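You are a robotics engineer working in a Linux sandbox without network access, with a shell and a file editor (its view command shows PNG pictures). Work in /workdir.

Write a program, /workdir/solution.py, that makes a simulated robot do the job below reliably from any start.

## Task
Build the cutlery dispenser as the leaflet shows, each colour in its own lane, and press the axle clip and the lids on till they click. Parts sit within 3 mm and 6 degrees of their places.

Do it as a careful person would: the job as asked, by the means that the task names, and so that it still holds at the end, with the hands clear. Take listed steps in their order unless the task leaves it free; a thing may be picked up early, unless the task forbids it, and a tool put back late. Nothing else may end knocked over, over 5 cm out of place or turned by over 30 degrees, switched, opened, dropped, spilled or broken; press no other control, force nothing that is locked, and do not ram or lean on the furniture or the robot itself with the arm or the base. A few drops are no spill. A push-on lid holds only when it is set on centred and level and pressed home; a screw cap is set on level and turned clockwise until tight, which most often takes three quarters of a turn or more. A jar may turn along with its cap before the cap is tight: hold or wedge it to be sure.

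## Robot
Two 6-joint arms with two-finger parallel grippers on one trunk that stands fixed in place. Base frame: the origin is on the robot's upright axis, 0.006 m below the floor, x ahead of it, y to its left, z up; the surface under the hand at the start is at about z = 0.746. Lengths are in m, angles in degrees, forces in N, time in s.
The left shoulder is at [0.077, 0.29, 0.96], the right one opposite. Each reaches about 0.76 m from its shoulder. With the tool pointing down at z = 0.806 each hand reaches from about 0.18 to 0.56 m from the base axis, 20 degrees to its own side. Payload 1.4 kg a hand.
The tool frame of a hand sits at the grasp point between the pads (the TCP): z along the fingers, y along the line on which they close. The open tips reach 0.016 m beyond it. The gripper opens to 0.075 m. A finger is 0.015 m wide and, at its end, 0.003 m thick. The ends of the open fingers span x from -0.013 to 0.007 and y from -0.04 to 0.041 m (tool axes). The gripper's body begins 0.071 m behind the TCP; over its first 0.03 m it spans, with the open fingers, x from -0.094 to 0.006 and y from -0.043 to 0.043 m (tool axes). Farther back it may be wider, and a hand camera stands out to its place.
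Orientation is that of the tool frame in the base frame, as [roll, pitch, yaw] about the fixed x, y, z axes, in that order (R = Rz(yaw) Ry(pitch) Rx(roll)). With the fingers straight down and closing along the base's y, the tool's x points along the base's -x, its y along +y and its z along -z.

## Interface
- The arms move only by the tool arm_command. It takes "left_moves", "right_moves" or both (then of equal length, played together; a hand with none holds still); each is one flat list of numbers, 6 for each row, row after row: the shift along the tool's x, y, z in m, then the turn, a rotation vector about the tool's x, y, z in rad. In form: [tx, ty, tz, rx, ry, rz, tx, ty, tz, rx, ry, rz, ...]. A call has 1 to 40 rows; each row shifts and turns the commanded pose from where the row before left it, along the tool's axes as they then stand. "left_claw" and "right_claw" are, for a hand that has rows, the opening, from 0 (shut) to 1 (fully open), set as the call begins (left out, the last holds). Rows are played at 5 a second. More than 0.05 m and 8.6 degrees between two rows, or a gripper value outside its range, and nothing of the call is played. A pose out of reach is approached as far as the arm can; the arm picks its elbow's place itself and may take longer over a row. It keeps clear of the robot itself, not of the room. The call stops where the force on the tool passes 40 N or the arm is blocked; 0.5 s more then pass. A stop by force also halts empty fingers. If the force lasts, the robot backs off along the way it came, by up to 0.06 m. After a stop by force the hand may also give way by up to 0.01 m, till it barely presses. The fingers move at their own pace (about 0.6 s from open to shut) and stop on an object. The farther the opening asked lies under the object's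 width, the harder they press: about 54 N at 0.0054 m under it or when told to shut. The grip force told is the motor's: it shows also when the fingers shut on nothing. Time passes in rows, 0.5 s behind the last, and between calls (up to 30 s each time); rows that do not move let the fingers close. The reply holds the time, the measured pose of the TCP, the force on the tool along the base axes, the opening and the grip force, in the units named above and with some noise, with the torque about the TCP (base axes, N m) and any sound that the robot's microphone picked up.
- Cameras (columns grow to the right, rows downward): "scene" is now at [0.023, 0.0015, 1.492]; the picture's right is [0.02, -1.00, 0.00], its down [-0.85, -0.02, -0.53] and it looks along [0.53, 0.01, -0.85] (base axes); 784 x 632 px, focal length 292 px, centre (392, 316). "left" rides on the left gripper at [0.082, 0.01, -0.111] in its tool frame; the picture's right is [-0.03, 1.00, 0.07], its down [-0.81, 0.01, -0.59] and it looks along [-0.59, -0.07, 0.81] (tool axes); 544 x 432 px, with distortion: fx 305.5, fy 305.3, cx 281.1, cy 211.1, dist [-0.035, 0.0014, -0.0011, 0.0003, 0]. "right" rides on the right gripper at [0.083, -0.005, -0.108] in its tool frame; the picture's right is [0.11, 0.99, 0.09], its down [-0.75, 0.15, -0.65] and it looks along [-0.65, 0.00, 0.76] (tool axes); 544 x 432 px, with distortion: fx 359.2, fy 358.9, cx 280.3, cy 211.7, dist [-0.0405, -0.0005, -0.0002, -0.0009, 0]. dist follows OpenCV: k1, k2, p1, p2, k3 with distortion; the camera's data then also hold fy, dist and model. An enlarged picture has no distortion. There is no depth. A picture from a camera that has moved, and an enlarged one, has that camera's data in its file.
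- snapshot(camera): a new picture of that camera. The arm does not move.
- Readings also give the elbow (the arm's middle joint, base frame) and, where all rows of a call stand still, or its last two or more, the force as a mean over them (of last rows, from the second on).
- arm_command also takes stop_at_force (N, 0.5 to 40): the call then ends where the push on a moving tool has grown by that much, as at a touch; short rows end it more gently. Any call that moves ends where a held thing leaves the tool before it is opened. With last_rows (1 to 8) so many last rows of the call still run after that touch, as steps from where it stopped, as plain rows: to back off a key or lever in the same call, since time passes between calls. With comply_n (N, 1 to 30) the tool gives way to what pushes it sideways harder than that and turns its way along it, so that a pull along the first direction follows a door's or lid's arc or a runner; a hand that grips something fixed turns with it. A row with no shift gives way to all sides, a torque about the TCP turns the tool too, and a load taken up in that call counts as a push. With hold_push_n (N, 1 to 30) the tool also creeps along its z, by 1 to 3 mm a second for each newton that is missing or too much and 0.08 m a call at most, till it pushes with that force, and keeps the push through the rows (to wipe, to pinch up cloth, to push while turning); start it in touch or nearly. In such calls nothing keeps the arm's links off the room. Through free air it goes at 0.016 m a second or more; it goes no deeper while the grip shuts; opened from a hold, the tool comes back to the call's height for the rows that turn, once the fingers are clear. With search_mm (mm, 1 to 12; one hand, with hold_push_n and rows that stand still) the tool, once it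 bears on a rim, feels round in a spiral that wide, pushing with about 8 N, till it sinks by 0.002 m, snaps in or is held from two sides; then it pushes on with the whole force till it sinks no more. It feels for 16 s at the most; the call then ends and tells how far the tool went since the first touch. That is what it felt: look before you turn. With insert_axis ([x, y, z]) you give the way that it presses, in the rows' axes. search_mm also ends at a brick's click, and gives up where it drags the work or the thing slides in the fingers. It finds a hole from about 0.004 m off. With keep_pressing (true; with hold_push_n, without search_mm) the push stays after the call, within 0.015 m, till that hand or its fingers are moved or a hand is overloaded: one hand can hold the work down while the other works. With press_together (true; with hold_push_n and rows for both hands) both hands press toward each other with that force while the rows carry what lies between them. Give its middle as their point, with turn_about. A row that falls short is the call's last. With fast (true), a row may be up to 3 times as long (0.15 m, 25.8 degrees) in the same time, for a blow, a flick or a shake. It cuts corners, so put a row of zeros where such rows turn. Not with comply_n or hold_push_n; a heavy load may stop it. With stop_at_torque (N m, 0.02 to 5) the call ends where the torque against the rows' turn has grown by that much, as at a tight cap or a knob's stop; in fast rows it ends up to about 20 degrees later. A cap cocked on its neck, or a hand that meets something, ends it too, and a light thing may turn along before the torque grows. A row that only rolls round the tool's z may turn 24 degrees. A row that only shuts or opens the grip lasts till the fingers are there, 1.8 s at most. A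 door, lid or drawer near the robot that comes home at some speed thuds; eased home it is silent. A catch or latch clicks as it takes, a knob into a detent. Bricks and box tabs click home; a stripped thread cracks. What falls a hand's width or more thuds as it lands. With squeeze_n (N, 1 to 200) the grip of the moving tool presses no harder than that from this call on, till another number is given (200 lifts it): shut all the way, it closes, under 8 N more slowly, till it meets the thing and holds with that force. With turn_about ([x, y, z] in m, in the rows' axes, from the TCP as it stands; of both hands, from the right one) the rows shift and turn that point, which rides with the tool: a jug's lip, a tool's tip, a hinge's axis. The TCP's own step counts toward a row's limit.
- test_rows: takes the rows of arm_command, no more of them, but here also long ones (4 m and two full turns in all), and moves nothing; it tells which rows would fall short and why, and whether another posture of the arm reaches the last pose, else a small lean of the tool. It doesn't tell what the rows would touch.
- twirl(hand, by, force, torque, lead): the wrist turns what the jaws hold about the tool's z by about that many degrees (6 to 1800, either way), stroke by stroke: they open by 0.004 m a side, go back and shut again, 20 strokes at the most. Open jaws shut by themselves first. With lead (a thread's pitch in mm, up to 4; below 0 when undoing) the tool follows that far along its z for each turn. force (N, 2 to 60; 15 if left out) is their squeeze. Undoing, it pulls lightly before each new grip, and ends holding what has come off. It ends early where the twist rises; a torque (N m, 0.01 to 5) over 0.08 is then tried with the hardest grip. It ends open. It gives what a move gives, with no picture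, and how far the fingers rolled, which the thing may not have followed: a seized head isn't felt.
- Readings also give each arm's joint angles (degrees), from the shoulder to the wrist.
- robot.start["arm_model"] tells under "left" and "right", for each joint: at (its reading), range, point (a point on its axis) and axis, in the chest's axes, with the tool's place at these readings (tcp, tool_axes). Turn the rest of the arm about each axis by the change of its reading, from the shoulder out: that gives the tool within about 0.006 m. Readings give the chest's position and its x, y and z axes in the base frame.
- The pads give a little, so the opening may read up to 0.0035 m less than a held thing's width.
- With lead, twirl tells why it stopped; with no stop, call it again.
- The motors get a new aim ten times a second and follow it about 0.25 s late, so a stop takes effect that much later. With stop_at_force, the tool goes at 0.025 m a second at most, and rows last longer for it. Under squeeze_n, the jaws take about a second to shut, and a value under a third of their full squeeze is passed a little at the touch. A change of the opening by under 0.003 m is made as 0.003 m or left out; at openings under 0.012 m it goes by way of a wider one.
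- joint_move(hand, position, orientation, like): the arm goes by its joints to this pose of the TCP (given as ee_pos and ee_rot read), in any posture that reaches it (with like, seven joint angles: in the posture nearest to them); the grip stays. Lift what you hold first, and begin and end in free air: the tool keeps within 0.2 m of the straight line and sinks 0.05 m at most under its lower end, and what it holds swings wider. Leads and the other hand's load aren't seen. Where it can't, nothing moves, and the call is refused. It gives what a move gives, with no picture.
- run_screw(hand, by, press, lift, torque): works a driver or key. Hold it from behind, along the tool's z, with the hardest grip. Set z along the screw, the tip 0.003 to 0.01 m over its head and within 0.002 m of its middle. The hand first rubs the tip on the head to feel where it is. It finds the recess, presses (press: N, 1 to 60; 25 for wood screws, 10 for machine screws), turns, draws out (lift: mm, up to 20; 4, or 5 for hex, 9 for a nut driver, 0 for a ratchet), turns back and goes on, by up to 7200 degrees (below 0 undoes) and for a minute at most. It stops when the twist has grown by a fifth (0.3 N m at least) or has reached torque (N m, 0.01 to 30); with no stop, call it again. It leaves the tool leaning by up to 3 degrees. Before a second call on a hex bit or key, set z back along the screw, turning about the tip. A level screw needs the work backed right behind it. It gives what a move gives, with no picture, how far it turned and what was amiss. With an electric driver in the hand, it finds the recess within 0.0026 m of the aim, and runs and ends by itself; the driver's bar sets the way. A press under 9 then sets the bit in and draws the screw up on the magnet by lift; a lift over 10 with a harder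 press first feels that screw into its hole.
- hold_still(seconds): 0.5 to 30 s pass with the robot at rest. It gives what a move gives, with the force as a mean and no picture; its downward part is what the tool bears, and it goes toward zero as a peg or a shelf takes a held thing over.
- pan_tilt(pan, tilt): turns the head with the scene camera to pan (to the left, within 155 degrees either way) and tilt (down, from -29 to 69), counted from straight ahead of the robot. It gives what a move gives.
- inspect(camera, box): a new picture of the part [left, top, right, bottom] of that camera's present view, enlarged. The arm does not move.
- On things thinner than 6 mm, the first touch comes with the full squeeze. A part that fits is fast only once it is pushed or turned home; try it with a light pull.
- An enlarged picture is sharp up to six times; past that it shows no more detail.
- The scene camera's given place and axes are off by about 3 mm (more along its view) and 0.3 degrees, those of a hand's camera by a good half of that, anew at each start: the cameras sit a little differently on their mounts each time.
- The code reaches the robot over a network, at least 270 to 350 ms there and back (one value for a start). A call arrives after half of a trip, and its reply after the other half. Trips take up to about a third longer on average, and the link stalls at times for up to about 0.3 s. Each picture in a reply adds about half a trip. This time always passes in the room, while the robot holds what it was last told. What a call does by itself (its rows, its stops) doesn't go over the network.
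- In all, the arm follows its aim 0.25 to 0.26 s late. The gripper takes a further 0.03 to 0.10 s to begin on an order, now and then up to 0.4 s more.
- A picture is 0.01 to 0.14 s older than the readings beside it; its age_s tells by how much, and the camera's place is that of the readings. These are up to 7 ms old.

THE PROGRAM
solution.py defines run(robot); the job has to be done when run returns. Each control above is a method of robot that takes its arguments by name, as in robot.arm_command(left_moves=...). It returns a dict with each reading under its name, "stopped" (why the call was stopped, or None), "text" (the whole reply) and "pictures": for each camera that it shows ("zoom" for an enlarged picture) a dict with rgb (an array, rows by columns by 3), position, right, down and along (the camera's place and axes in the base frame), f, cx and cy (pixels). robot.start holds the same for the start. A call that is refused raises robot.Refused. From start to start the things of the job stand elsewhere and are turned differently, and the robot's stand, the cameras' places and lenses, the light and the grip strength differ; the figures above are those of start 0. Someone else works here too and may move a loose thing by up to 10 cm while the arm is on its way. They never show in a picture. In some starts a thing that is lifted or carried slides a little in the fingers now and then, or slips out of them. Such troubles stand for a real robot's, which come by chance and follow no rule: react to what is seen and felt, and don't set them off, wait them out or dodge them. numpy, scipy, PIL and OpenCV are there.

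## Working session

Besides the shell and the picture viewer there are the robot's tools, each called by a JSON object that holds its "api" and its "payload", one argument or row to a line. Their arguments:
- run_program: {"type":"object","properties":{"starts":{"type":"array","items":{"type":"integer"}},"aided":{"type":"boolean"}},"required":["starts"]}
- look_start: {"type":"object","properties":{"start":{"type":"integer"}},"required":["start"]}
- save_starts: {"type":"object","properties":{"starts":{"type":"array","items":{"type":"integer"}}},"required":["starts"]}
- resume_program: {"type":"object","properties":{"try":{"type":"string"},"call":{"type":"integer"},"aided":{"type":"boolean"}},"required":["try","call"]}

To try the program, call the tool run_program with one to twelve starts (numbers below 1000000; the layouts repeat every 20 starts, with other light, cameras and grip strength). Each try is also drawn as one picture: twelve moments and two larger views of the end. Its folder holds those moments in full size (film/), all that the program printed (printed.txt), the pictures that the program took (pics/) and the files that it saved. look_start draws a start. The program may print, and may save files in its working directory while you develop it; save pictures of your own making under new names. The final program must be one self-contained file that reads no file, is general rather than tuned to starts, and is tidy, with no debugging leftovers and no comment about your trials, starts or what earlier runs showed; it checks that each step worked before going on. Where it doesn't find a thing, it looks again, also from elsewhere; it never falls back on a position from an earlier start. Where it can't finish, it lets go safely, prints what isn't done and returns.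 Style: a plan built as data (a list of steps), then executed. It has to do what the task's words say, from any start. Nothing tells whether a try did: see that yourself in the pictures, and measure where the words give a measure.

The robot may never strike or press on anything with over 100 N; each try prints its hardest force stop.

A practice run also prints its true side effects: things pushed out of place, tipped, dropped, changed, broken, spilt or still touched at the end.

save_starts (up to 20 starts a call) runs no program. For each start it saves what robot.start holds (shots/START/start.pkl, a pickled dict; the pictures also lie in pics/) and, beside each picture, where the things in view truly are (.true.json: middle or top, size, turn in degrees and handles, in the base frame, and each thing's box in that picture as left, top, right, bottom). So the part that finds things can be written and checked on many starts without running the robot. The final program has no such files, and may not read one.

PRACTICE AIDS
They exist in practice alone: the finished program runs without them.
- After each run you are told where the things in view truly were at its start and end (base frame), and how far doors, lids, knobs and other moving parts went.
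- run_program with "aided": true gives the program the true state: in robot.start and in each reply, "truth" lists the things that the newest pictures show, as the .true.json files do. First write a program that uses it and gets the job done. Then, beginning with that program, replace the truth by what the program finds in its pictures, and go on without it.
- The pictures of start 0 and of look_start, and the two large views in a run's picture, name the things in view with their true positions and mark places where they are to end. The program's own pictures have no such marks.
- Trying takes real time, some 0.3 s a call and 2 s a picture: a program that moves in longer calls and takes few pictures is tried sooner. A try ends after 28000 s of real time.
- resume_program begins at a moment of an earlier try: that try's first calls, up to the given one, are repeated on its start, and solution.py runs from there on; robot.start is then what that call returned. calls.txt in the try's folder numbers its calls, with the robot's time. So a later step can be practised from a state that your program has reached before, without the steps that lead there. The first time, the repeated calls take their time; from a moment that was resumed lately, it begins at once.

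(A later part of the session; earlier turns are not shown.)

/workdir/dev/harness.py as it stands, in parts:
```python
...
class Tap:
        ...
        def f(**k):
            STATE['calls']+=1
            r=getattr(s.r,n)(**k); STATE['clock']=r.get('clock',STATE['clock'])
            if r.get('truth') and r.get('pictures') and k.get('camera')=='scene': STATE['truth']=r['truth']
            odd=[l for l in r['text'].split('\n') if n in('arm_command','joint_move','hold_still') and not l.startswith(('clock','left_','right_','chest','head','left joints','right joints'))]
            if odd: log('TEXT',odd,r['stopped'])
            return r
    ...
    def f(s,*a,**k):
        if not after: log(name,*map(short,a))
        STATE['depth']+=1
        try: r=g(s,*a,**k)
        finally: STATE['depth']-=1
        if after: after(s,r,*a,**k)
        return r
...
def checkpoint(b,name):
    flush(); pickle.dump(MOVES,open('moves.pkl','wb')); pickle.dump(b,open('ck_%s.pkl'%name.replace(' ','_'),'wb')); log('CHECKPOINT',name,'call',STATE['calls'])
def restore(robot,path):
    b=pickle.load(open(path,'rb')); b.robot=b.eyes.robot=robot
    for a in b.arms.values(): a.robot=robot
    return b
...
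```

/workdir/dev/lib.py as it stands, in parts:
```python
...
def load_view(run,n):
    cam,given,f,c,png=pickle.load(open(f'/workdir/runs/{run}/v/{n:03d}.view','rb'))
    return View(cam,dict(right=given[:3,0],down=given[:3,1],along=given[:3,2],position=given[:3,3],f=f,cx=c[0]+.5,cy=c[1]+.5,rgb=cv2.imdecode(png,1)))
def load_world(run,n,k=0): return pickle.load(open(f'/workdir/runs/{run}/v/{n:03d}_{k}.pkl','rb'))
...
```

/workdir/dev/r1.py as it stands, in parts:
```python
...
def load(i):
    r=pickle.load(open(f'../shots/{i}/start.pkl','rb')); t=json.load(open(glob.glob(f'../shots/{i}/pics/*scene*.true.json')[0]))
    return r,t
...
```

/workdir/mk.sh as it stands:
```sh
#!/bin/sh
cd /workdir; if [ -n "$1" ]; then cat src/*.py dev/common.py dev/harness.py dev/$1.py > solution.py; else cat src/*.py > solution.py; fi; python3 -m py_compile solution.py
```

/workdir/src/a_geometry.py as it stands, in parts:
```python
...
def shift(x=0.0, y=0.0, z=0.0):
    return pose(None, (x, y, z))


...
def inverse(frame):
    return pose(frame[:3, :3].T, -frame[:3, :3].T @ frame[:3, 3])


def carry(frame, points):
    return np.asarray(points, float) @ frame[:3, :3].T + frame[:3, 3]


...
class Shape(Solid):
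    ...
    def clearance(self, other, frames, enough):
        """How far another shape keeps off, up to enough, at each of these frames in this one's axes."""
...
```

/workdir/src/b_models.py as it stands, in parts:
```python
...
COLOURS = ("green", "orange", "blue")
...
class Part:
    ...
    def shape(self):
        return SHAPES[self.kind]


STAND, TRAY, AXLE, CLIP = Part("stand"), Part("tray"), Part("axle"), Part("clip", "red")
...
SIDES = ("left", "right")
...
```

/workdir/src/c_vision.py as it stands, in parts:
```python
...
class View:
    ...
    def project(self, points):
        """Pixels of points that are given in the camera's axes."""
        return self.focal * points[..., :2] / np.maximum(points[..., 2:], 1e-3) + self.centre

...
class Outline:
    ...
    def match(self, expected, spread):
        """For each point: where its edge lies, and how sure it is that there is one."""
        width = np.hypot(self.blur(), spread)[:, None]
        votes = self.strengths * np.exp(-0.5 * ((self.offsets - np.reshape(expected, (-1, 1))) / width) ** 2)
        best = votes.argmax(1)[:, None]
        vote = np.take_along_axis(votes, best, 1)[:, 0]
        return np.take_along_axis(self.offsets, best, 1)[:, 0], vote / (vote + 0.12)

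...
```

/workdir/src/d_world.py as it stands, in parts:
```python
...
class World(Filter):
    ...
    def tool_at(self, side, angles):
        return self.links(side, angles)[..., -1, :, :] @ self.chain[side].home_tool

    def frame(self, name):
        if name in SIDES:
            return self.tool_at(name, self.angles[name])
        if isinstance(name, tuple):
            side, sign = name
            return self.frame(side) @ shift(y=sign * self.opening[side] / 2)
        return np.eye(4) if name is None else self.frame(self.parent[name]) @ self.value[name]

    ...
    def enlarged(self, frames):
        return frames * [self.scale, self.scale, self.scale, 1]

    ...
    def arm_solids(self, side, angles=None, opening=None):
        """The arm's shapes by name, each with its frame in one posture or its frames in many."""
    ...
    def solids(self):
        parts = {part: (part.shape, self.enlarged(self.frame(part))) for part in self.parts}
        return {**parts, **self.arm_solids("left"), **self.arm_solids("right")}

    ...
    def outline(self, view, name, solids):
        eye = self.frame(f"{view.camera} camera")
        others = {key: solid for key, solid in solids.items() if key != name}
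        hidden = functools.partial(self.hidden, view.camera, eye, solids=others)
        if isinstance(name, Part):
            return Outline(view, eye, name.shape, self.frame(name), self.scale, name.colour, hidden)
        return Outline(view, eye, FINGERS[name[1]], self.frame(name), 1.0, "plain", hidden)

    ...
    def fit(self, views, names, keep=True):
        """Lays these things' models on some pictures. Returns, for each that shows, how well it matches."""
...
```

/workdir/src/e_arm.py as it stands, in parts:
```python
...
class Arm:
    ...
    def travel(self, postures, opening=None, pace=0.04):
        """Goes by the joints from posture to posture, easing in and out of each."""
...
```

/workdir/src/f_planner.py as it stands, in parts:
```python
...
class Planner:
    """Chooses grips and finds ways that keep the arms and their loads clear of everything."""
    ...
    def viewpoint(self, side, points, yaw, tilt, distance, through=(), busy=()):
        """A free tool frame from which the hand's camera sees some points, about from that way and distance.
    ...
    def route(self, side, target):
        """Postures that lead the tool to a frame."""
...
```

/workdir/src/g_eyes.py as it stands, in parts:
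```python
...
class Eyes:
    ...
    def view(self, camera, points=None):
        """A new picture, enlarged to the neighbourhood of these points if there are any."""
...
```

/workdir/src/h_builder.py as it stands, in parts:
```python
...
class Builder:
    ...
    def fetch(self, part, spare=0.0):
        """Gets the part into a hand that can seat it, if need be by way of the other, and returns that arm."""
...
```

View /workdir/runs/019_start27/film.png

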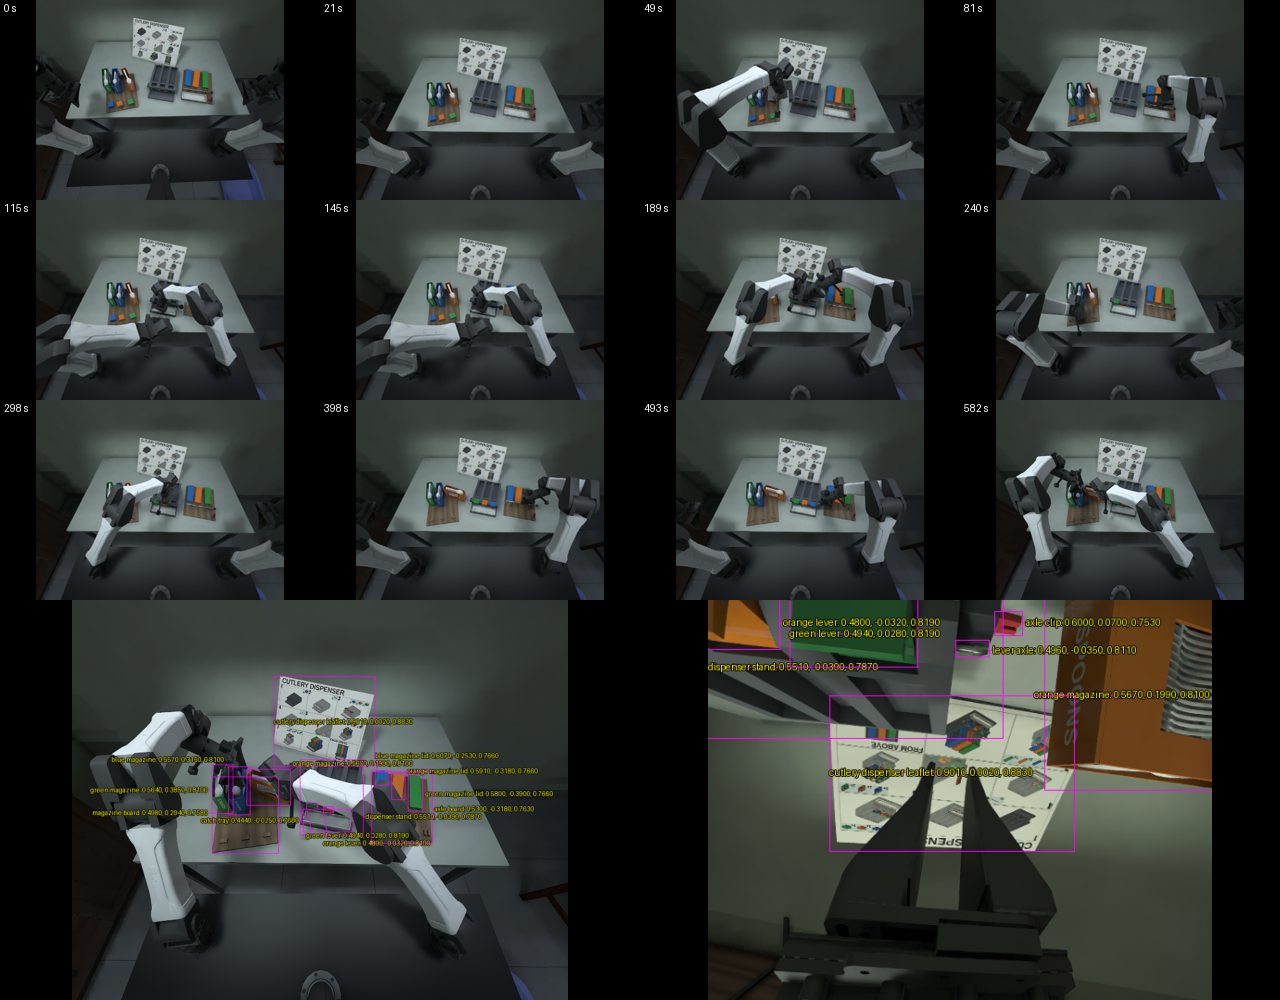

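```bash
cd /workdir && ./lg 019_start27 367 600 'settled|line_up|fit #[0-9]+ stand|park' | cut -c1-140
```

```text
 367 mv l 5 F [-1 0 -2] 
 367 fit #89 blue leve 0.78 (l0.85/87 r0.63/46) d2.8 a0.6
 367 SEATED blue lever True [0.3 0.3 -0.3 0 -0.1 -0.3] true [0.7 -0.2 0.3 0 0 0]
 367 CHECKPOINT thread_axle call 203
 367 thread axle
 367 fetch axle 0.1202
 367 grasp axle right 0.0 grip([0 100 -7] z[0 0.64 -0.77] c0.0)
 378 mv l 25 F [2 2 0] 
 380 mv r 6 F [0 0 1] 
 380 fit #92 axle 0.87 (r0.87/71) d1.1 a0.2
 383 mv r 2 F [-1 1 2] 
 383 fit #93 axle 0.84 (r0.84/79) d0.2 a0.1
 386 mv r 4 F [-1 0 2] 
 386 fit #94 axle 0.78 (r0.76/100) d0.9 a0.3
 388 mv r 2 F [-1 0 1] 
 390 mv r 2 F [-2 0 1] 
 391 mv r 2 F [2 -1 -1] 
 393 mv r 2 F [2 -1 -2] 
 395 mv r 2 F [2 0 -2] 
 395 close_on right axle grip([0 100 -7] z[0 0.64 -0.77] c0.0)
 396 fingers (0, 200) 0.0046 55.0
 396 lift right axle
 398 mv r 5 T0 F [1 1 -2] [42.9 -269.8 0.2 -0.1 -1.2 1.3]
 398 insert right axle 0.1202
 401 mv r 6 F [0 0 0] [2.4 -233.9 3.4 0.1 -0.4 -0.2]
 401 post_lookout right axle 0.1202
 408 mv l 24 F [0 1 1] 
 408 fit #95 axle 0.80 (l0.75/97 r0.80/95) d0.8 a0.3
 408 fit #95 axle 0.80 (l0.75/97 r0.81/95) d0.7 a0.2
 408 watch [2.2 -233.6 4.1 0.2 -0.5 -0.3] sd [0.6 0.8 0.5 0.2 0.9 0.3]
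 413 mv r 4 F [-2 0 0] [-1.3 -218.7 -1.6 0.3 0.2 0.3]
 413 fit #98 axle 0.78 (l0.71/103 r0.80/95) d0.1 a0.1
 413 fit #98 axle 0.79 (l0.70/104 r0.82/94) d0.3 a0.5
 413 watch [-1.8 -218.6 -1.6 0.4 0.2 0.3] sd [0.6 0.7 0.5 0.2 0.9 0.2]
 417 mv r 2 F [-2 0 0] [-1.7 -219.1 -1.7 0.2 0.3 -0.1]
 418 mv r 2 F [-2 0 1] [-0.5 -219 -1.6 0.2 0 -0.1]
 420 mv r 2 F [-1 0 0] [-0.5 -219 -1.6 0.2 0 -0.1]
 422 mv r 2 F [-2 1 0] [-0.9 -218.2 -2.3 0.4 0.2 0]
 423 mv r 2 F [1 0 -3] [1.1 -218.1 -2 0.5 -0.5 0.3]
 425 mv r 2 F [2 0 -1] [2.4 -217.7 -1.2 0.5 -0.7 0]
 425 fit #101 axle 0.78 (l0.71/100 r0.80/94) d0.1 a0.1
 425 fit #101 axle 0.80 (l0.72/101 r0.84/91) d0.5 a0.5
 425 watch [1.5 -218.1 -1.6 0.4 -0.7 0] sd [0.6 0.7 0.4 0.2 0.9 0.2]
 429 mv r 2 F [2 -1 -2] [0.7 -218.2 -1.3 0.4 -0.3 -0.1]
 430 mv r 2 F [3 -1 -2] [0.6 -218.2 -1.3 0.4 -0.4 -0.1]
 432 mv r 2 F [2 0 -1] [0.3 -218.2 -1.3 0.4 -0.3 -0.1]
 434 mv r 2 F [3 0 -2] [0.3 -218.2 -1.3 0.4 -0.3 -0.1]
 436 mv r 2 F [4 -1 -1] [0.7 -218.2 -0.3 0.5 -0.5 -0.1]
 437 mv r 2 F [2 -1 -1] [-0.1 -218.7 0.1 0.3 -0.3 -0.1]
 437 fit #104 axle 0.78 (l0.72/102 r0.80/94) d0.2 a0.0
 437 fit #104 axle 0.79 (l0.72/103 r0.83/91) d0.5 a0.5
 437 watch [-0.2 -219 0.2 0.2 -0.3 0] sd [0.6 0.7 0.4 0.2 0.9 0.2]
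 441 mv r 2 T0 F [-3 0 0] [3.2 -214.1 1 0 -0.6 0.2]
 443 mv r 2 T0 F [3 -2 -2] [1.4 -209.2 1.3 0 -0.4 -0.1]
 443 slide_in right axle 0.1202
 445 mv r 2 T0 F [-1 -1 0] [0.8 -204.4 -0.1 0.1 -0.3 0]
 446 mv r 3 T0 F [-4 0 1] [1 -194.1 0.5 0.1 -0.3 -0.2]
 449 mv r 6 T0 F [-5 1 0] [1.9 -172.4 0.7 -0.2 -0.6 0.1]
 452 mv r 6 T0 F [-4 0 0] [1.4 -151.4 1.6 -0.3 -0.4 0]
 454 mv r 6 T0 F [-3 0 1] [0.7 -129.8 2.1 -0.4 -0.5 -0.2]
 456 mv r 3 T0 F [-5 -1 1] [0.9 -116.8 1 0 -0.2 -0.2]
 456 let_go right stand
 458 fingers (np.float64(0.017660913176782197),) 0.0175 0.0
 460 mv r 5 F [0 -1 -2] 
 460 CHECKPOINT push_home_axle call 254
 460 push_home axle
 460 grasp axle right 1.1 grip([0 -12 -7] z[0 0.71 -0.71] c2.2)
 468 mv l 23 F [1 0 -2] 
 470 mv r 5 F [3 0 -1] 
 470 fit #107 axle 0.76 (r0.79/53) d2.7 a0.6
 473 mv r 2 F [-1 1 0] 
 473 fit #108 axle 0.74 (r0.77/47) d1.2 a0.3
 476 mv r 4 F [0 1 2] 
 476 fit #109 axle 0.78 (r0.79/35) d0.4 a0.1
 478 mv r 2 F [-1 1 2] 
 480 mv r 2 F [-2 1 2] 
 480 close_on right axle grip([0 -12 -7] z[0 0.71 -0.71] c2.2)
 481 fingers (0, 200) 0.0154 55.1
 481 slide_in right axle -0.0030
 484 mv r 6 T0 F [3 -2 -2] [0 -97.4 -0.2 0.3 0.1 -0.2]
 486 mv r 6 T0 F [3 -1 -2] [-0.3 -76.9 0.2 0.1 0.1 -0.1]
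 488 mv r 6 T0 F [-4 0 0] [0.2 -55.3 0.7 -0.1 -0.1 0.2]
 491 mv r 6 T0 F [-2 -1 1] [0 -33.2 0.3 0 0 0.1]
 494 mv r 6 T0 F [-3 -1 0] [0.2 -11.7 -0.1 0.2 0.1 0.1]
 496 mv r 5 T0 F [-4 -3 3] [0.3 0.6 0.1 -0.1 0.3 -0.1]
 497 mv r 2 T0 F [-2 -3 4] [-0.1 0.4 -0.1 -0.1 0.4 -0.1]
 499 mv r 2 T1 F [-2 -4 5] [-0.1 0.6 0.1 -0.1 0.4 0]
 501 mv r 2 T2 F [-1 -4 4] [0.2 0.8 0.2 0 0.3 -0.1]
 502 mv r 2 T3 F [-1 -6 3] [-0.4 1.7 0.3 0 0.4 0]
 502 let_go right stand
 504 mv r 3 T0 F [0 -2 5] [-0.3 1.1 -0.1 -0.1 0.4 -0.1]
 504 push r [0 0 0] F [0.1, -2.0, 5.0] tip [470.9 -156.6 818.1] rot [0 0.1 0.1] [-0.3 1.1 -0.1 -0.1 0.4 -0.1]
 506 fingers (np.float64(0.028416658672331653),) 0.0283 0.1
 506 check right axle
 508 mv r 5 F [1 0 -1] 
 508 fit #110 axle 0.79 (r0.80/34 s0.73/45) d1.2 a0.4
 508 SEATED axle True [-0.4 -0.5 -0.4 -0.4 0.5 -0.4] true [-0.1 0.2 -0.2 0 0.2 0]
 508 CHECKPOINT snap_on_clip call 280
 508 snap_on clip
 508 fetch clip
 508 grasp clip right 0.7 grip([2 0 26] z[0.82 0 -0.57] c1.4)
 516 mv r 20 F [0 0 2] 
 516 fit #113 clip 0.74 (r0.74/59) d1.1 a0.9
 519 mv r 2 F [0 1 2] 
 519 fit #114 clip 0.69 (r0.70/57) d0.4 a0.7
 522 mv r 3 F [0 2 2] 
 522 fit #115 clip 0.69 (r0.68/61) d0.2 a0.5
 524 mv r 2 F [1 0 2] 
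 524 close_on right clip grip([2 0 26] z[0.82 0 -0.57] c1.4)
 525 fingers (0, 200) 0.0049 54.4
 525 lift right clip
 527 mv r 5 T0 F [0 0 -3] [-21.6 -472 -8.9 0.1 -0.6 2.4]
 527 insert right clip 0.0080
 536 mv r 34 F [0 0 1] [-1 -0.8 28.7 -0.2 0.6 0.3]
 536 post_lookout right clip 0.0080
 542 mv l 20 F [-6 -2 -2] 
 542 fit #116 clip 0.60 (l0.65/26 r0.58/44) d2.2 a1.9
 542 fit #116 clip 0.62 (l0.71/25 r0.57/44) d2.7 a3.4
 542 watch [0.4 0.5 28.4 -0.5 -1.4 0.6] sd [0.8 0.4 0.7 0.7 1.8 0.8]
 546 mv r 3 F [-2 -4 1] [-1.1 0.6 19.8 -0.2 -0.6 0.2]
 546 fit #119 clip 0.56 (l0.56/26 r0.58/44) d0.3 a0.4
 546 fit #119 clip 0.56 (l0.57/25 r0.58/44) d0.6 a0.8
 546 watch [-1.8 1.7 19.8 -0.3 -0.6 0.6] sd [0.7 0.4 0.5 0.6 1.5 0.7]
 550 mv r 2 F [-3 -4 1] [-1.1 -0.9 12.5 -0.3 -0.7 -0.9]
 552 mv r 2 F [1 1 -2] [0.8 0.9 16.1 -0.2 -1.2 -0.6]
 553 mv r 2 F [2 3 -1] [1.3 0.9 16.8 -0.8 -1.3 0.1]
 555 mv r 2 F [1 0 -1] [-0.3 -0.1 17.4 -0.4 -1 -0.5]
 555 fit #122 clip 0.57 (l0.61/25 r0.56/44) d0.2 a0.2
 555 fit #122 clip 0.56 (l0.60/25 r0.54/44) d1.2 a1.2
 555 watch [-0.7 0.2 16.1 -0.6 -0.8 -0.3] sd [0.6 0.3 0.5 0.6 1.4 0.6]
 559 mv r 2 T0 F [3 6 -1] [-1.3 0.8 12 -0.1 -0.1 0.1]
 560 mv r 2 T0 F [-4 -3 2] [-0.8 1.3 6.9 0.2 -0.2 0.2]
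 560 slide_in right clip 0.0080
 560 bear_down right [513 60 838] [0.02 0 0.02]
 562 mv r 3 T4 F [-4 -4 8] [-1.5 1 5.2 0.1 0 0.2]
 562 push r [0 0 -4] F [-3.8, -3.7, 8.2] tip [518.8 59.4 814.6] rot [-0.2 0 -0.1] [-1.5 1 5.2 0.1 0 0.2]
 564 mv r 3 T9 F [-6 -4 13] [-1.4 0.5 3.7 -0.1 -0.1 0.2]
 564 push r [0 0 -9] F [-5.7, -4.1, 12.9] tip [518.7 58.9 813.1] rot [-0.1 -0.1 -0.2] [-1.4 0.5 3.7 -0.1 -0.1 0.2]
 566 mv r 3 T14 F [-2 -1 19] [-1.8 -0.2 2.3 -0.2 0 0.1]
 566 push r [0 0 -14] F [-2.5, -0.8, 18.9] tip [518.2 58.4 811.8] rot [0 0 -0.3] [-1.8 -0.2 2.3 -0.2 0 0.1]
 568 mv r 3 T19 F [-4 -3 22] [-2.5 -1.3 0.7 -0.5 0.2 0.2]
 568 push r [0 0 -19] F [-4.4, -2.6, 21.7] tip [517.4 57.5 810.2] rot [0.2 0.2 -0.5] [-2.5 -1.3 0.7 -0.5 0.2 0.2]
 570 mv r 3 T24 F [-5 -1 26] [-4.4 -4.8 -6.5 -1.7 0.9 0.2]
 570 push r [0 0 -24] F [-4.8, -1.4, 25.9] tip [514.8 54.7 802.9] rot [0.9 0.9 -1.5] [-4.4 -4.8 -6.5 -1.7 0.9 0.2]
 572 mv r 3 T28 F [0 0 26] [-5.1 -3.4 -2 -0.1 0.8 0.1]
 572 push r [0 0 -28] F [0.0, -0.2, 25.8] tip [514.4 56 807.4] rot [0 0.8 -0.2] [-5.1 -3.4 -2 -0.1 0.8 0.1]
 574 mv r 3 T32 F [-5 -2 32] [-6.1 -5.8 -9.3 -1.5 1.4 0.3]
 574 push r [0 0 -32] F [-4.7, -1.5, 32.1] tip [513.1 54 800.1] rot [0.6 1.4 -1.4] [-6.1 -5.8 -9.3 -1.5 1.4 0.3]
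 576 mv r 6 T0 F [0 2 4] [1.7 1 6.8 0.3 -0.9 -0.2]
 576 push r [0 0 0] F [-0.5, 2.4, 3.8] tip [521.8 58.7 816.2] rot [-0.7 -2.3 1.8] [1.7 1 6.8 0.3 -0.9 -0.2]
 576 let_go right stand
 577 fingers (np.float64(0.01746404578956173),) 0.0171 0.1
 577 check right clip
 580 mv r 5 F [1 1 -2] 
 580 fit #125 clip 0.06 (l0.07/35 r0.03/58) d0.0 a0.0
 580 SEATED clip False [1.2 1.1 6.4 0.3 -0.9 -0.1] true [77.6 22.5 -68.4 0 0 -41]
 580 SETBACK the clip is not in its place
 580 CHECKPOINT end call 320
```

```bash
cd /workdir && cat > dev/v2.py <<'E'
from lib import *
# v2.py RUN first PARTKIND colour margin : crops of the three views round a part, overlay and raw
run,n=sys.argv[1],int(sys.argv[2]); p=Part(sys.argv[3],sys.argv[4]); m=float(sys.argv[5]) if len(sys.argv)>5 else .025
k=max(int(f[-5]) for f in glob.glob(f'../runs/{run}/v/{n:03d}_?.pkl')); _,w=load_world(run,n,min(k,1)); V=[]
for i in range(n,n+3):
    if i==n or not os.path.exists(f'../runs/{run}/v/{i:03d}_0.pkl'): V.append(load_view(run,i))
print(w.fit(V,[p])); cols=[]; S=int(os.environ.get('S',430))
for v in V:
    eye=w.frame(v.camera+' camera'); c=carry(inverse(eye)@w.frame(p),p.shape.middle); u=v.project(c); r=(p.shape.radius+m)*v.focal/c[2]; z=S/2/r
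    M=np.array([[z,0,S/2-z*u[0]],[0,z,S/2-z*u[1]]]); im=cv2.warpAffine((255*(v.rgb[...,::-1]/255.)**.6).astype('uint8'),M,(S,S),flags=cv2.INTER_CUBIC); ov=im.copy()
    for q in w.parts:
        o=w.outline(v,q,w.solids())
        for x in o.pixels: cv2.circle(ov,tuple(np.rint((M@np.r_[x,1])*8).clip(-1e4,1e5).astype(int).tolist()),10,(0,255,255) if q==p else (255,255,0),-1,cv2.LINE_AA,3)
    cols.append(np.vstack([im,ov]))
cv2.imwrite('../tmp/m.jpg',np.hstack(cols))
E
printf '#!/bin/sh\ncd /workdir/dev; python3 v2.py "$@"\n' > vp && chmod +x vp; ./vp 019_start27 122 clip red
```

```text
{Part(kind='clip', colour='red'): np.float64(0.5686643671252217)}
```

View /workdir/tmp/m.jpg

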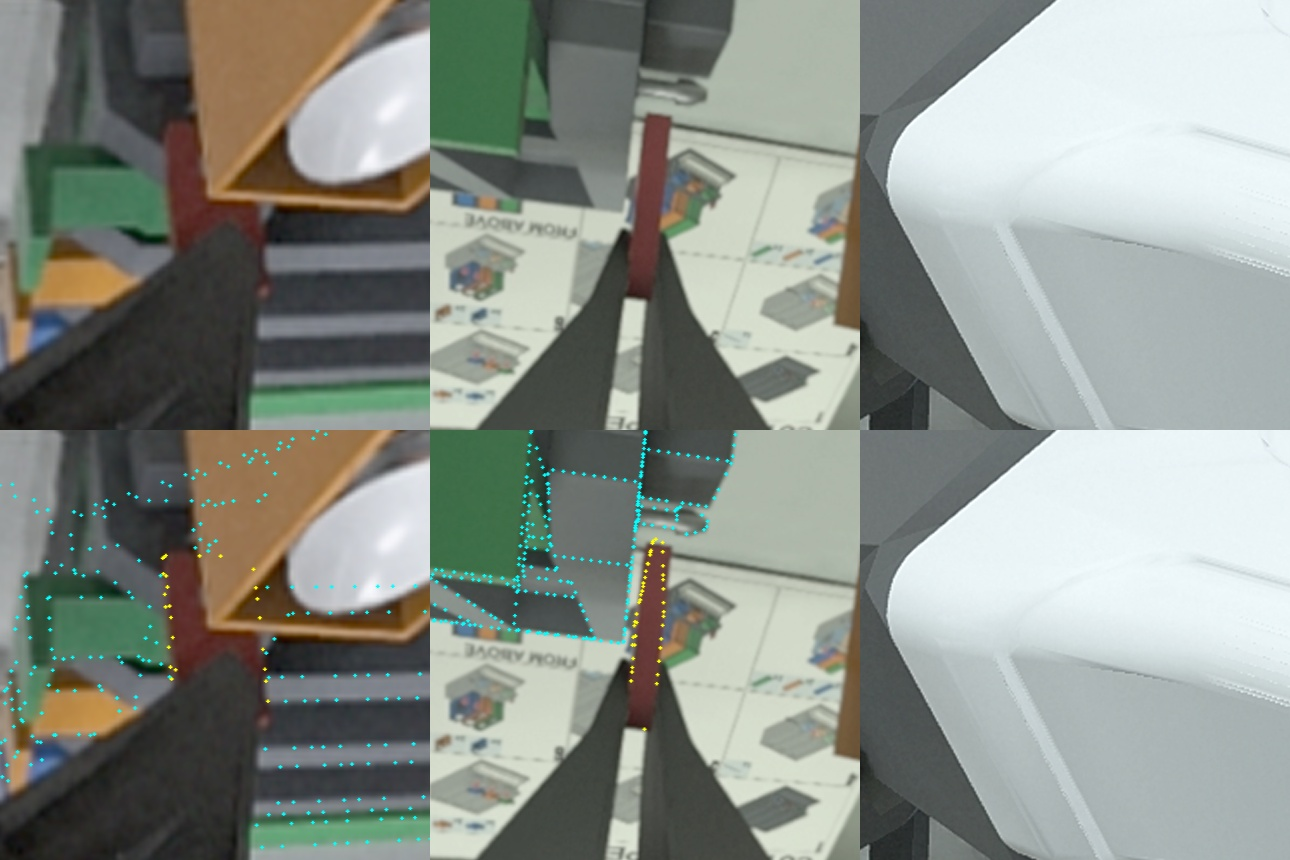

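```bash
cd /workdir && cat > dev/clip1.py <<'E'
def run(robot):
    os.makedirs('v',exist_ok=True); robot=Tap(robot); b=STATE['b']=restore(robot,'/workdir/runs/019_start27/ck_snap_on_clip.pkl'); w=b.world
    arm=b.fetch(CLIP)
    t=shift(.36,-.05,.93)@inverse(w.value[CLIP]); arm.travel(b.planner.route('right',t))
    L=b.arms['left']
    for yaw,tilt in((-90,50),(-55,65)):
        t=b.planner.viewpoint('left',carry(w.frame(CLIP),[[0,0,0.]]),yaw,tilt,.2,[CLIP]); L.travel(b.planner.route('left',t))
        V=[b.eyes.view(c,carry(w.frame(CLIP),[[0,0,0.005],[0,0,.03]])) for c in SIDES]; b.eyes.match(V,CLIP)
    p=carry(w.frame(AXLE),[[0,.205,0]])
    t=b.planner.viewpoint('left',p,-13,25,.19,[AXLE,CLIP]); L.travel(b.planner.route('left',t))
    V=[b.eyes.view('left'),b.eyes.view('left',p)]; w.fit(V,[STAND,AXLE])
    checkpoint(b,'end')
E
./mk.sh clip1
```

```text
(no output)
```

{"api": "resume_program", "payload": {
  "try": "019_start27",
  "call": 280,
  "aided": true
}}

```text
start 27: the program ran to its end; ended at 552 s after 19 calls; force stops 0; side effects: dispenser clip is still touched; picture: runs/020_start27/film.png
truly, at the start (base frame, m): dispenser stand middle [0.55, -0.039, 0.787], turned -103.0 degrees; catch tray middle [0.419, -0.266, 0.769], turned 78.0 degrees; green lever middle [0.393, 0.201, 0.774], turned -66.0 degrees; green magazine middle [0.561, 0.381, 0.81], turned 105.0 degrees; orange lever middle [0.379, 0.279, 0.774], turned -69.0 degrees; orange magazine middle [0.563, 0.225, 0.81], turned 115.0 degrees; blue lever middle [0.375, 0.342, 0.774], turned -72.0 degrees; blue magazine middle [0.556, 0.311, 0.81], turned 99.0 degrees; lever axle middle [0.473, -0.305, 0.774], turned 168.0 degrees; green magazine lid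 middle [0.581, -0.39, 0.766], turned 78.0 degrees; orange magazine lid middle [0.591, -0.318, 0.766], turned 73.0 degrees; blue magazine lid middle [0.608, -0.253, 0.766], turned 78.0 degrees; axle clip middle [0.393, -0.388, 0.778], turned 78.0 degrees; magazine board middle [0.498, 0.288, 0.758], turned -79.0 degrees; axle board middle [0.531, -0.318, 0.763], turned -102.0 degrees
truly, at the end (base frame, m): dispenser stand middle [0.551, -0.039, 0.787], turned -103.0 degrees; catch tray middle [0.444, -0.025, 0.768], turned -103.0 degrees; green lever middle [0.494, 0.028, 0.819], turned -103.0 degrees; green magazine middle [0.564, 0.385, 0.81], turned 103.0 degrees; orange lever middle [0.48, -0.032, 0.819], turned -102.0 degrees; orange magazine middle [0.567, 0.199, 0.81], turned 157.0 degrees; blue lever middle [0.467, -0.092, 0.819], turned -103.0 degrees; blue magazine middle [0.557, 0.315, 0.81], turned 98.0 degrees; lever axle middle [0.496, -0.035, 0.811], turned 167.0 degrees; green magazine lid middle [0.581, -0.39, 0.766], turned 78.0 degrees; orange magazine lid middle [0.591, -0.318, 0.766], turned 73.0 degrees; blue magazine lid middle [0.607, -0.253, 0.766], turned 78.0 degrees; axle clip middle [0.358, -0.042, 0.955], turned 90.0 degrees; magazine board middle [0.498, 0.294, 0.758], turned -81.0 degrees; cutlery dispenser leaflet middle [0.901, 0.002, 0.883], turned -112.0 degrees; axle board middle [0.53, -0.318, 0.763], turned -102.0 degrees
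```

```bash
cd /workdir && ./lg 020_start27 0 600 | grep fit | cut -c1-120; ./vw 020_start27 3 500 4r 6r 5r 4 9r 9
```

```text
 516 fit #1 stand 0.86 (r0.86/79) d1.9 a0.2, green lid 0.76, orange li 0.81
 516 fit #1 clip 0.71 (r0.70/58) d1.1 a1.0
 518 fit #2 stand 0.81 (r0.84/29) d0.7 a0.1, green lid 0.80, orange li 0.81
 518 fit #2 clip 0.72 (r0.72/59) d0.6 a0.8
 521 fit #3 clip 0.67 (r0.66/61) d0.5 a0.5
 538 fit #4 clip 0.59 (l0.62/126 r0.59/112) d2.7 a1.4
 542 fit #6 clip 0.61 (l0.64/133 r0.60/117) d1.6 a0.4
 551 fit #8 stand 0.81 (l0.81/513 l0.83/88) d4.1 a0.4, axle 0.82
```

View /workdir/tmp/m.jpg

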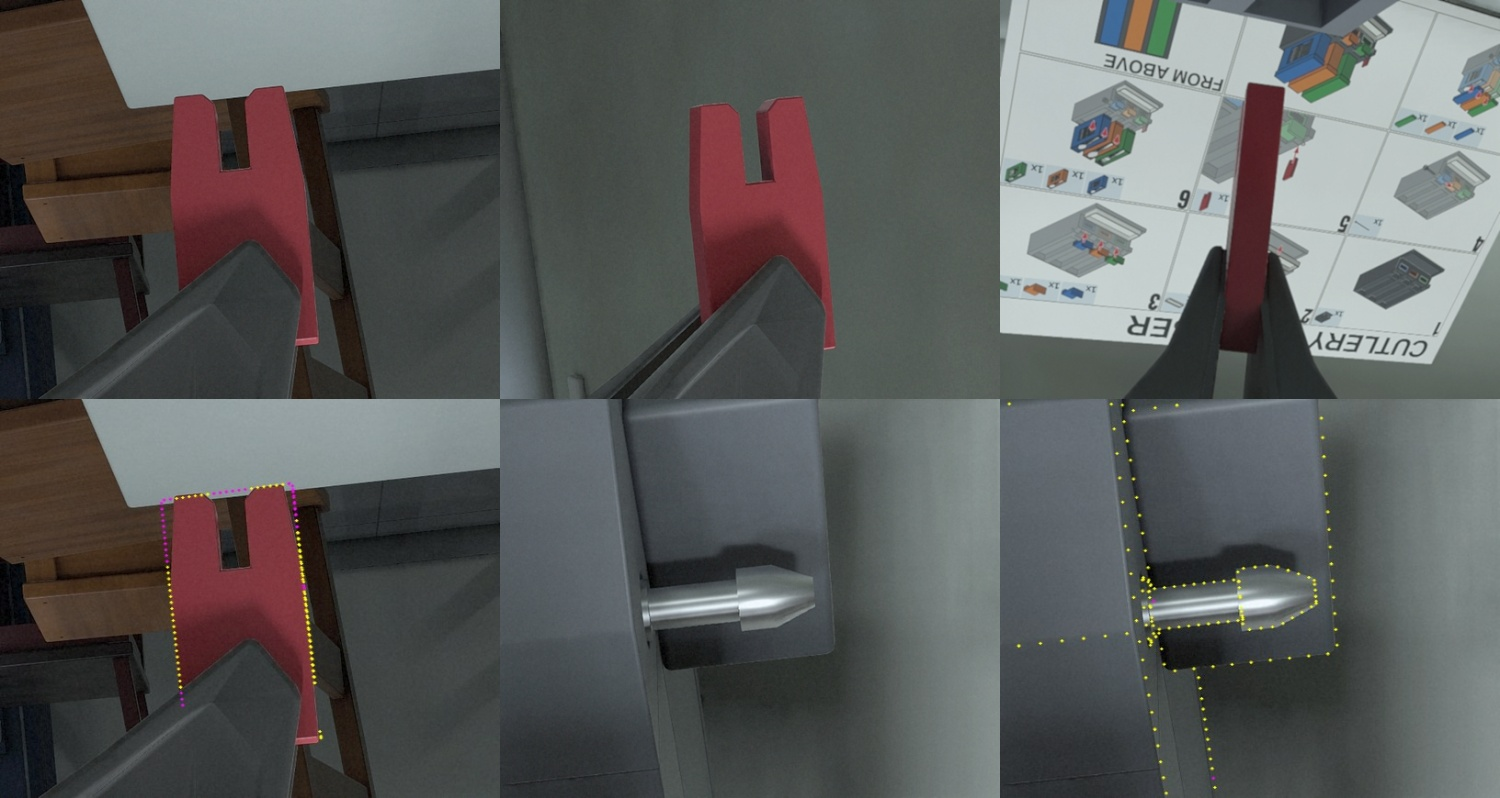

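```bash
cd /workdir && ./lg 019_start27 290 368 | grep -v 'line_up\|settled' | cut -c1-135 | head -32; ls runs/019_start27/film
```

```text
 290 mv l 5 F [0 0 -2] 
 290 fit #74 stand 0.84 (l0.84/585 r0.83/608 s0.85/802) d0.8 a0.2, green lev 0.84, tray 0.85
 290 fit #74 orange le 0.75 (l0.78/125 r0.63/37 s0.79/60) d2.7 a0.7
 290 SEATED orange lever True [-0.5 -0.3 0.2 0 -0.2 0.4] true [0.8 -0.7 0.2 0 0 1]
 290 CHECKPOINT put_in_blue lever call 162
 290 put_in blue lever
 290 fetch blue lever
 290 grasp blue lever left 0.2 grip([-36 0 -3] z[0.57 0 -0.82] c0.4)
 290 park right
 298 mv r 16 F [3 -2 1] 
 304 mv l 19 F [3 1 -1] 
 304 fit #77 green mag 0.86 (l0.86/119) d5.5 a0.4, orange ma 0.84, blue maga 0.55
 304 fit #77 blue leve 0.88 (l0.88/114) d3.5 a1.1
 306 mv l 2 F [1 0 2] 
 306 fit #78 green mag 0.84 (l0.84/69) d1.3 a0.2, orange ma 0.85, blue maga 0.66
 306 fit #78 blue leve 0.87 (l0.87/114) d0.3 a0.1
 309 mv l 4 F [0 -1 2] 
 309 fit #79 blue leve 0.89 (l0.89/84) d0.7 a0.1
 311 mv l 2 F [0 0 2] 
 313 mv l 2 F [-2 0 3] 
 313 close_on left blue lever grip([-36 0 -3] z[0.57 0 -0.82] c0.4)
 315 fingers (0, 200) 0.0367 54.9
 315 lift left blue lever
 318 mv l 5 T0 F [1 0 -2] [-191.2 421.1 -11.7 0.4 -0.2 29.7]
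 318 insert left blue lever
 326 mv l 32 F [-1 0 5] [-2.2 4.8 42.5 4 0.4 0.2]
 326 post_lookout left blue lever 0.0000
 331 mv r 17 F [-3 1 0] 
 331 fit #80 stand 0.81 (l0.78/576 r0.79/468 s0.88/241) d1.3 a0.2, green lev 0.85, orange le 0.69
 331 fit #80 blue leve 0.17 (l0.10/62 r0.12/32) d0.0 a0.0
 331 fit #80 blue leve 0.76 (l0.86/91 r0.58/43) d23.5 a16.9
 331 watch [-9.5 5.9 20.7 3.9 17.1 1.2] sd [0.6 0.7 0.5 0.7 0.6 0.9]
00_0s.png
01_21s.png
02_49s.png
03_81s.png
04_115s.png
05_145s.png
06_189s.png
07_240s.png
08_298s.png
09_398s.png
10_493s.png
11_582s.png
```

```bash
cd /workdir/dev && cat > x3.py <<'E'
from lib import *
run='019_start27'; M=pickle.load(open(f'../runs/{run}/moves.pkl','rb')); _,w=load_world(run,80,0); P=Part('lever','blue'); O=Part('magazine','orange')
m=[m for m in M if m[0]=='left' and len(m[4])==32][-1]; pl=Planner(w)
print(w.frame(O)[:3,3], w.frame(O)[2,3]+.1094*w.scale)
for q in m[4][:20]:
    T=w.tool_at('left',q); f=w.enlarged(T@w.value[P])[None]
    d=[O.shape.clearance(P.shape,np.linalg.inv(w.enlarged(w.frame(Part('magazine',c))))@f,.1)[0] for c in COLOURS]
    h=min((O.shape.clearance(s,np.linalg.inv(w.enlarged(w.frame(O)))@fr,.1)[0],str(n)) for n,(s,fr) in w.arm_solids('left',q[None]).items())
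    print((f[0,:3,3]*1000).round(),(np.array(d)*1000).round(),round(h[0]*1000),h[1])
E
python3 x3.py; grep -n "31[0-9]\.\|32[0-9]\." ../runs/019_start27/calls.txt | cut -c1-200 | head -3
```

```text
[0.56 0.22 0.75] 0.8570943821264047
[391. 352. 803.] [ 87. 100.  64.] 100 ('left', 'limb', 1)
[393. 352. 818.] [ 86. 100.  62.] 100 ('left', 'limb', 1)
[393. 352. 839.] [ 86. 100.  60.] 100 ('left', 'limb', 1)
[391. 352. 855.] [ 88. 100.  62.] 100 ('left', 'limb', 1)
[390. 352. 862.] [ 89. 100.  63.] 100 ('left', 'limb', 1)
[395. 348. 864.] [ 85. 100.  59.] 100 ('left', 'limb', 1)
[400. 344. 865.] [ 82. 100.  55.] 100 ('left', 'limb', 1)
[406. 339. 868.] [ 77. 100.  51.] 100 ('left', 'limb', 1)
[414. 332. 870.] [ 72. 100.  45.] 100 ('left', 'limb', 1)
[423. 324. 873.] [ 65. 100.  39.] 94 ('left', 'palm')
[433. 313. 876.] [56. 87. 31.] 87 ('left', 'palm')
[445. 299. 880.] [46. 72. 23.] 79 ('left', -1)
[458. 283. 883.] [38. 51. 18.] 61 ('left', -1)
[472. 262. 886.] [54. 32. 21.] 41 ('left', -1)
[485. 238. 889.] [78. 23. 24.] 29 ('left', -1)
[497. 211. 891.] [100.  25.  49.] 31 ('left', -1)
[508. 181. 891.] [100.  26.  80.] 30 ('left', 1)
[516. 149. 891.] [100.  27. 100.] 29 ('left', 1)
[521. 117. 890.] [100.  34. 100.] 32 ('left', 1)
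[523.  84. 888.] [100.  57. 100.] 51 ('left', 1)
170:170 311.4 s arm_command
171:171 313.1 s arm_command
172:172 315.4 s arm_command
```

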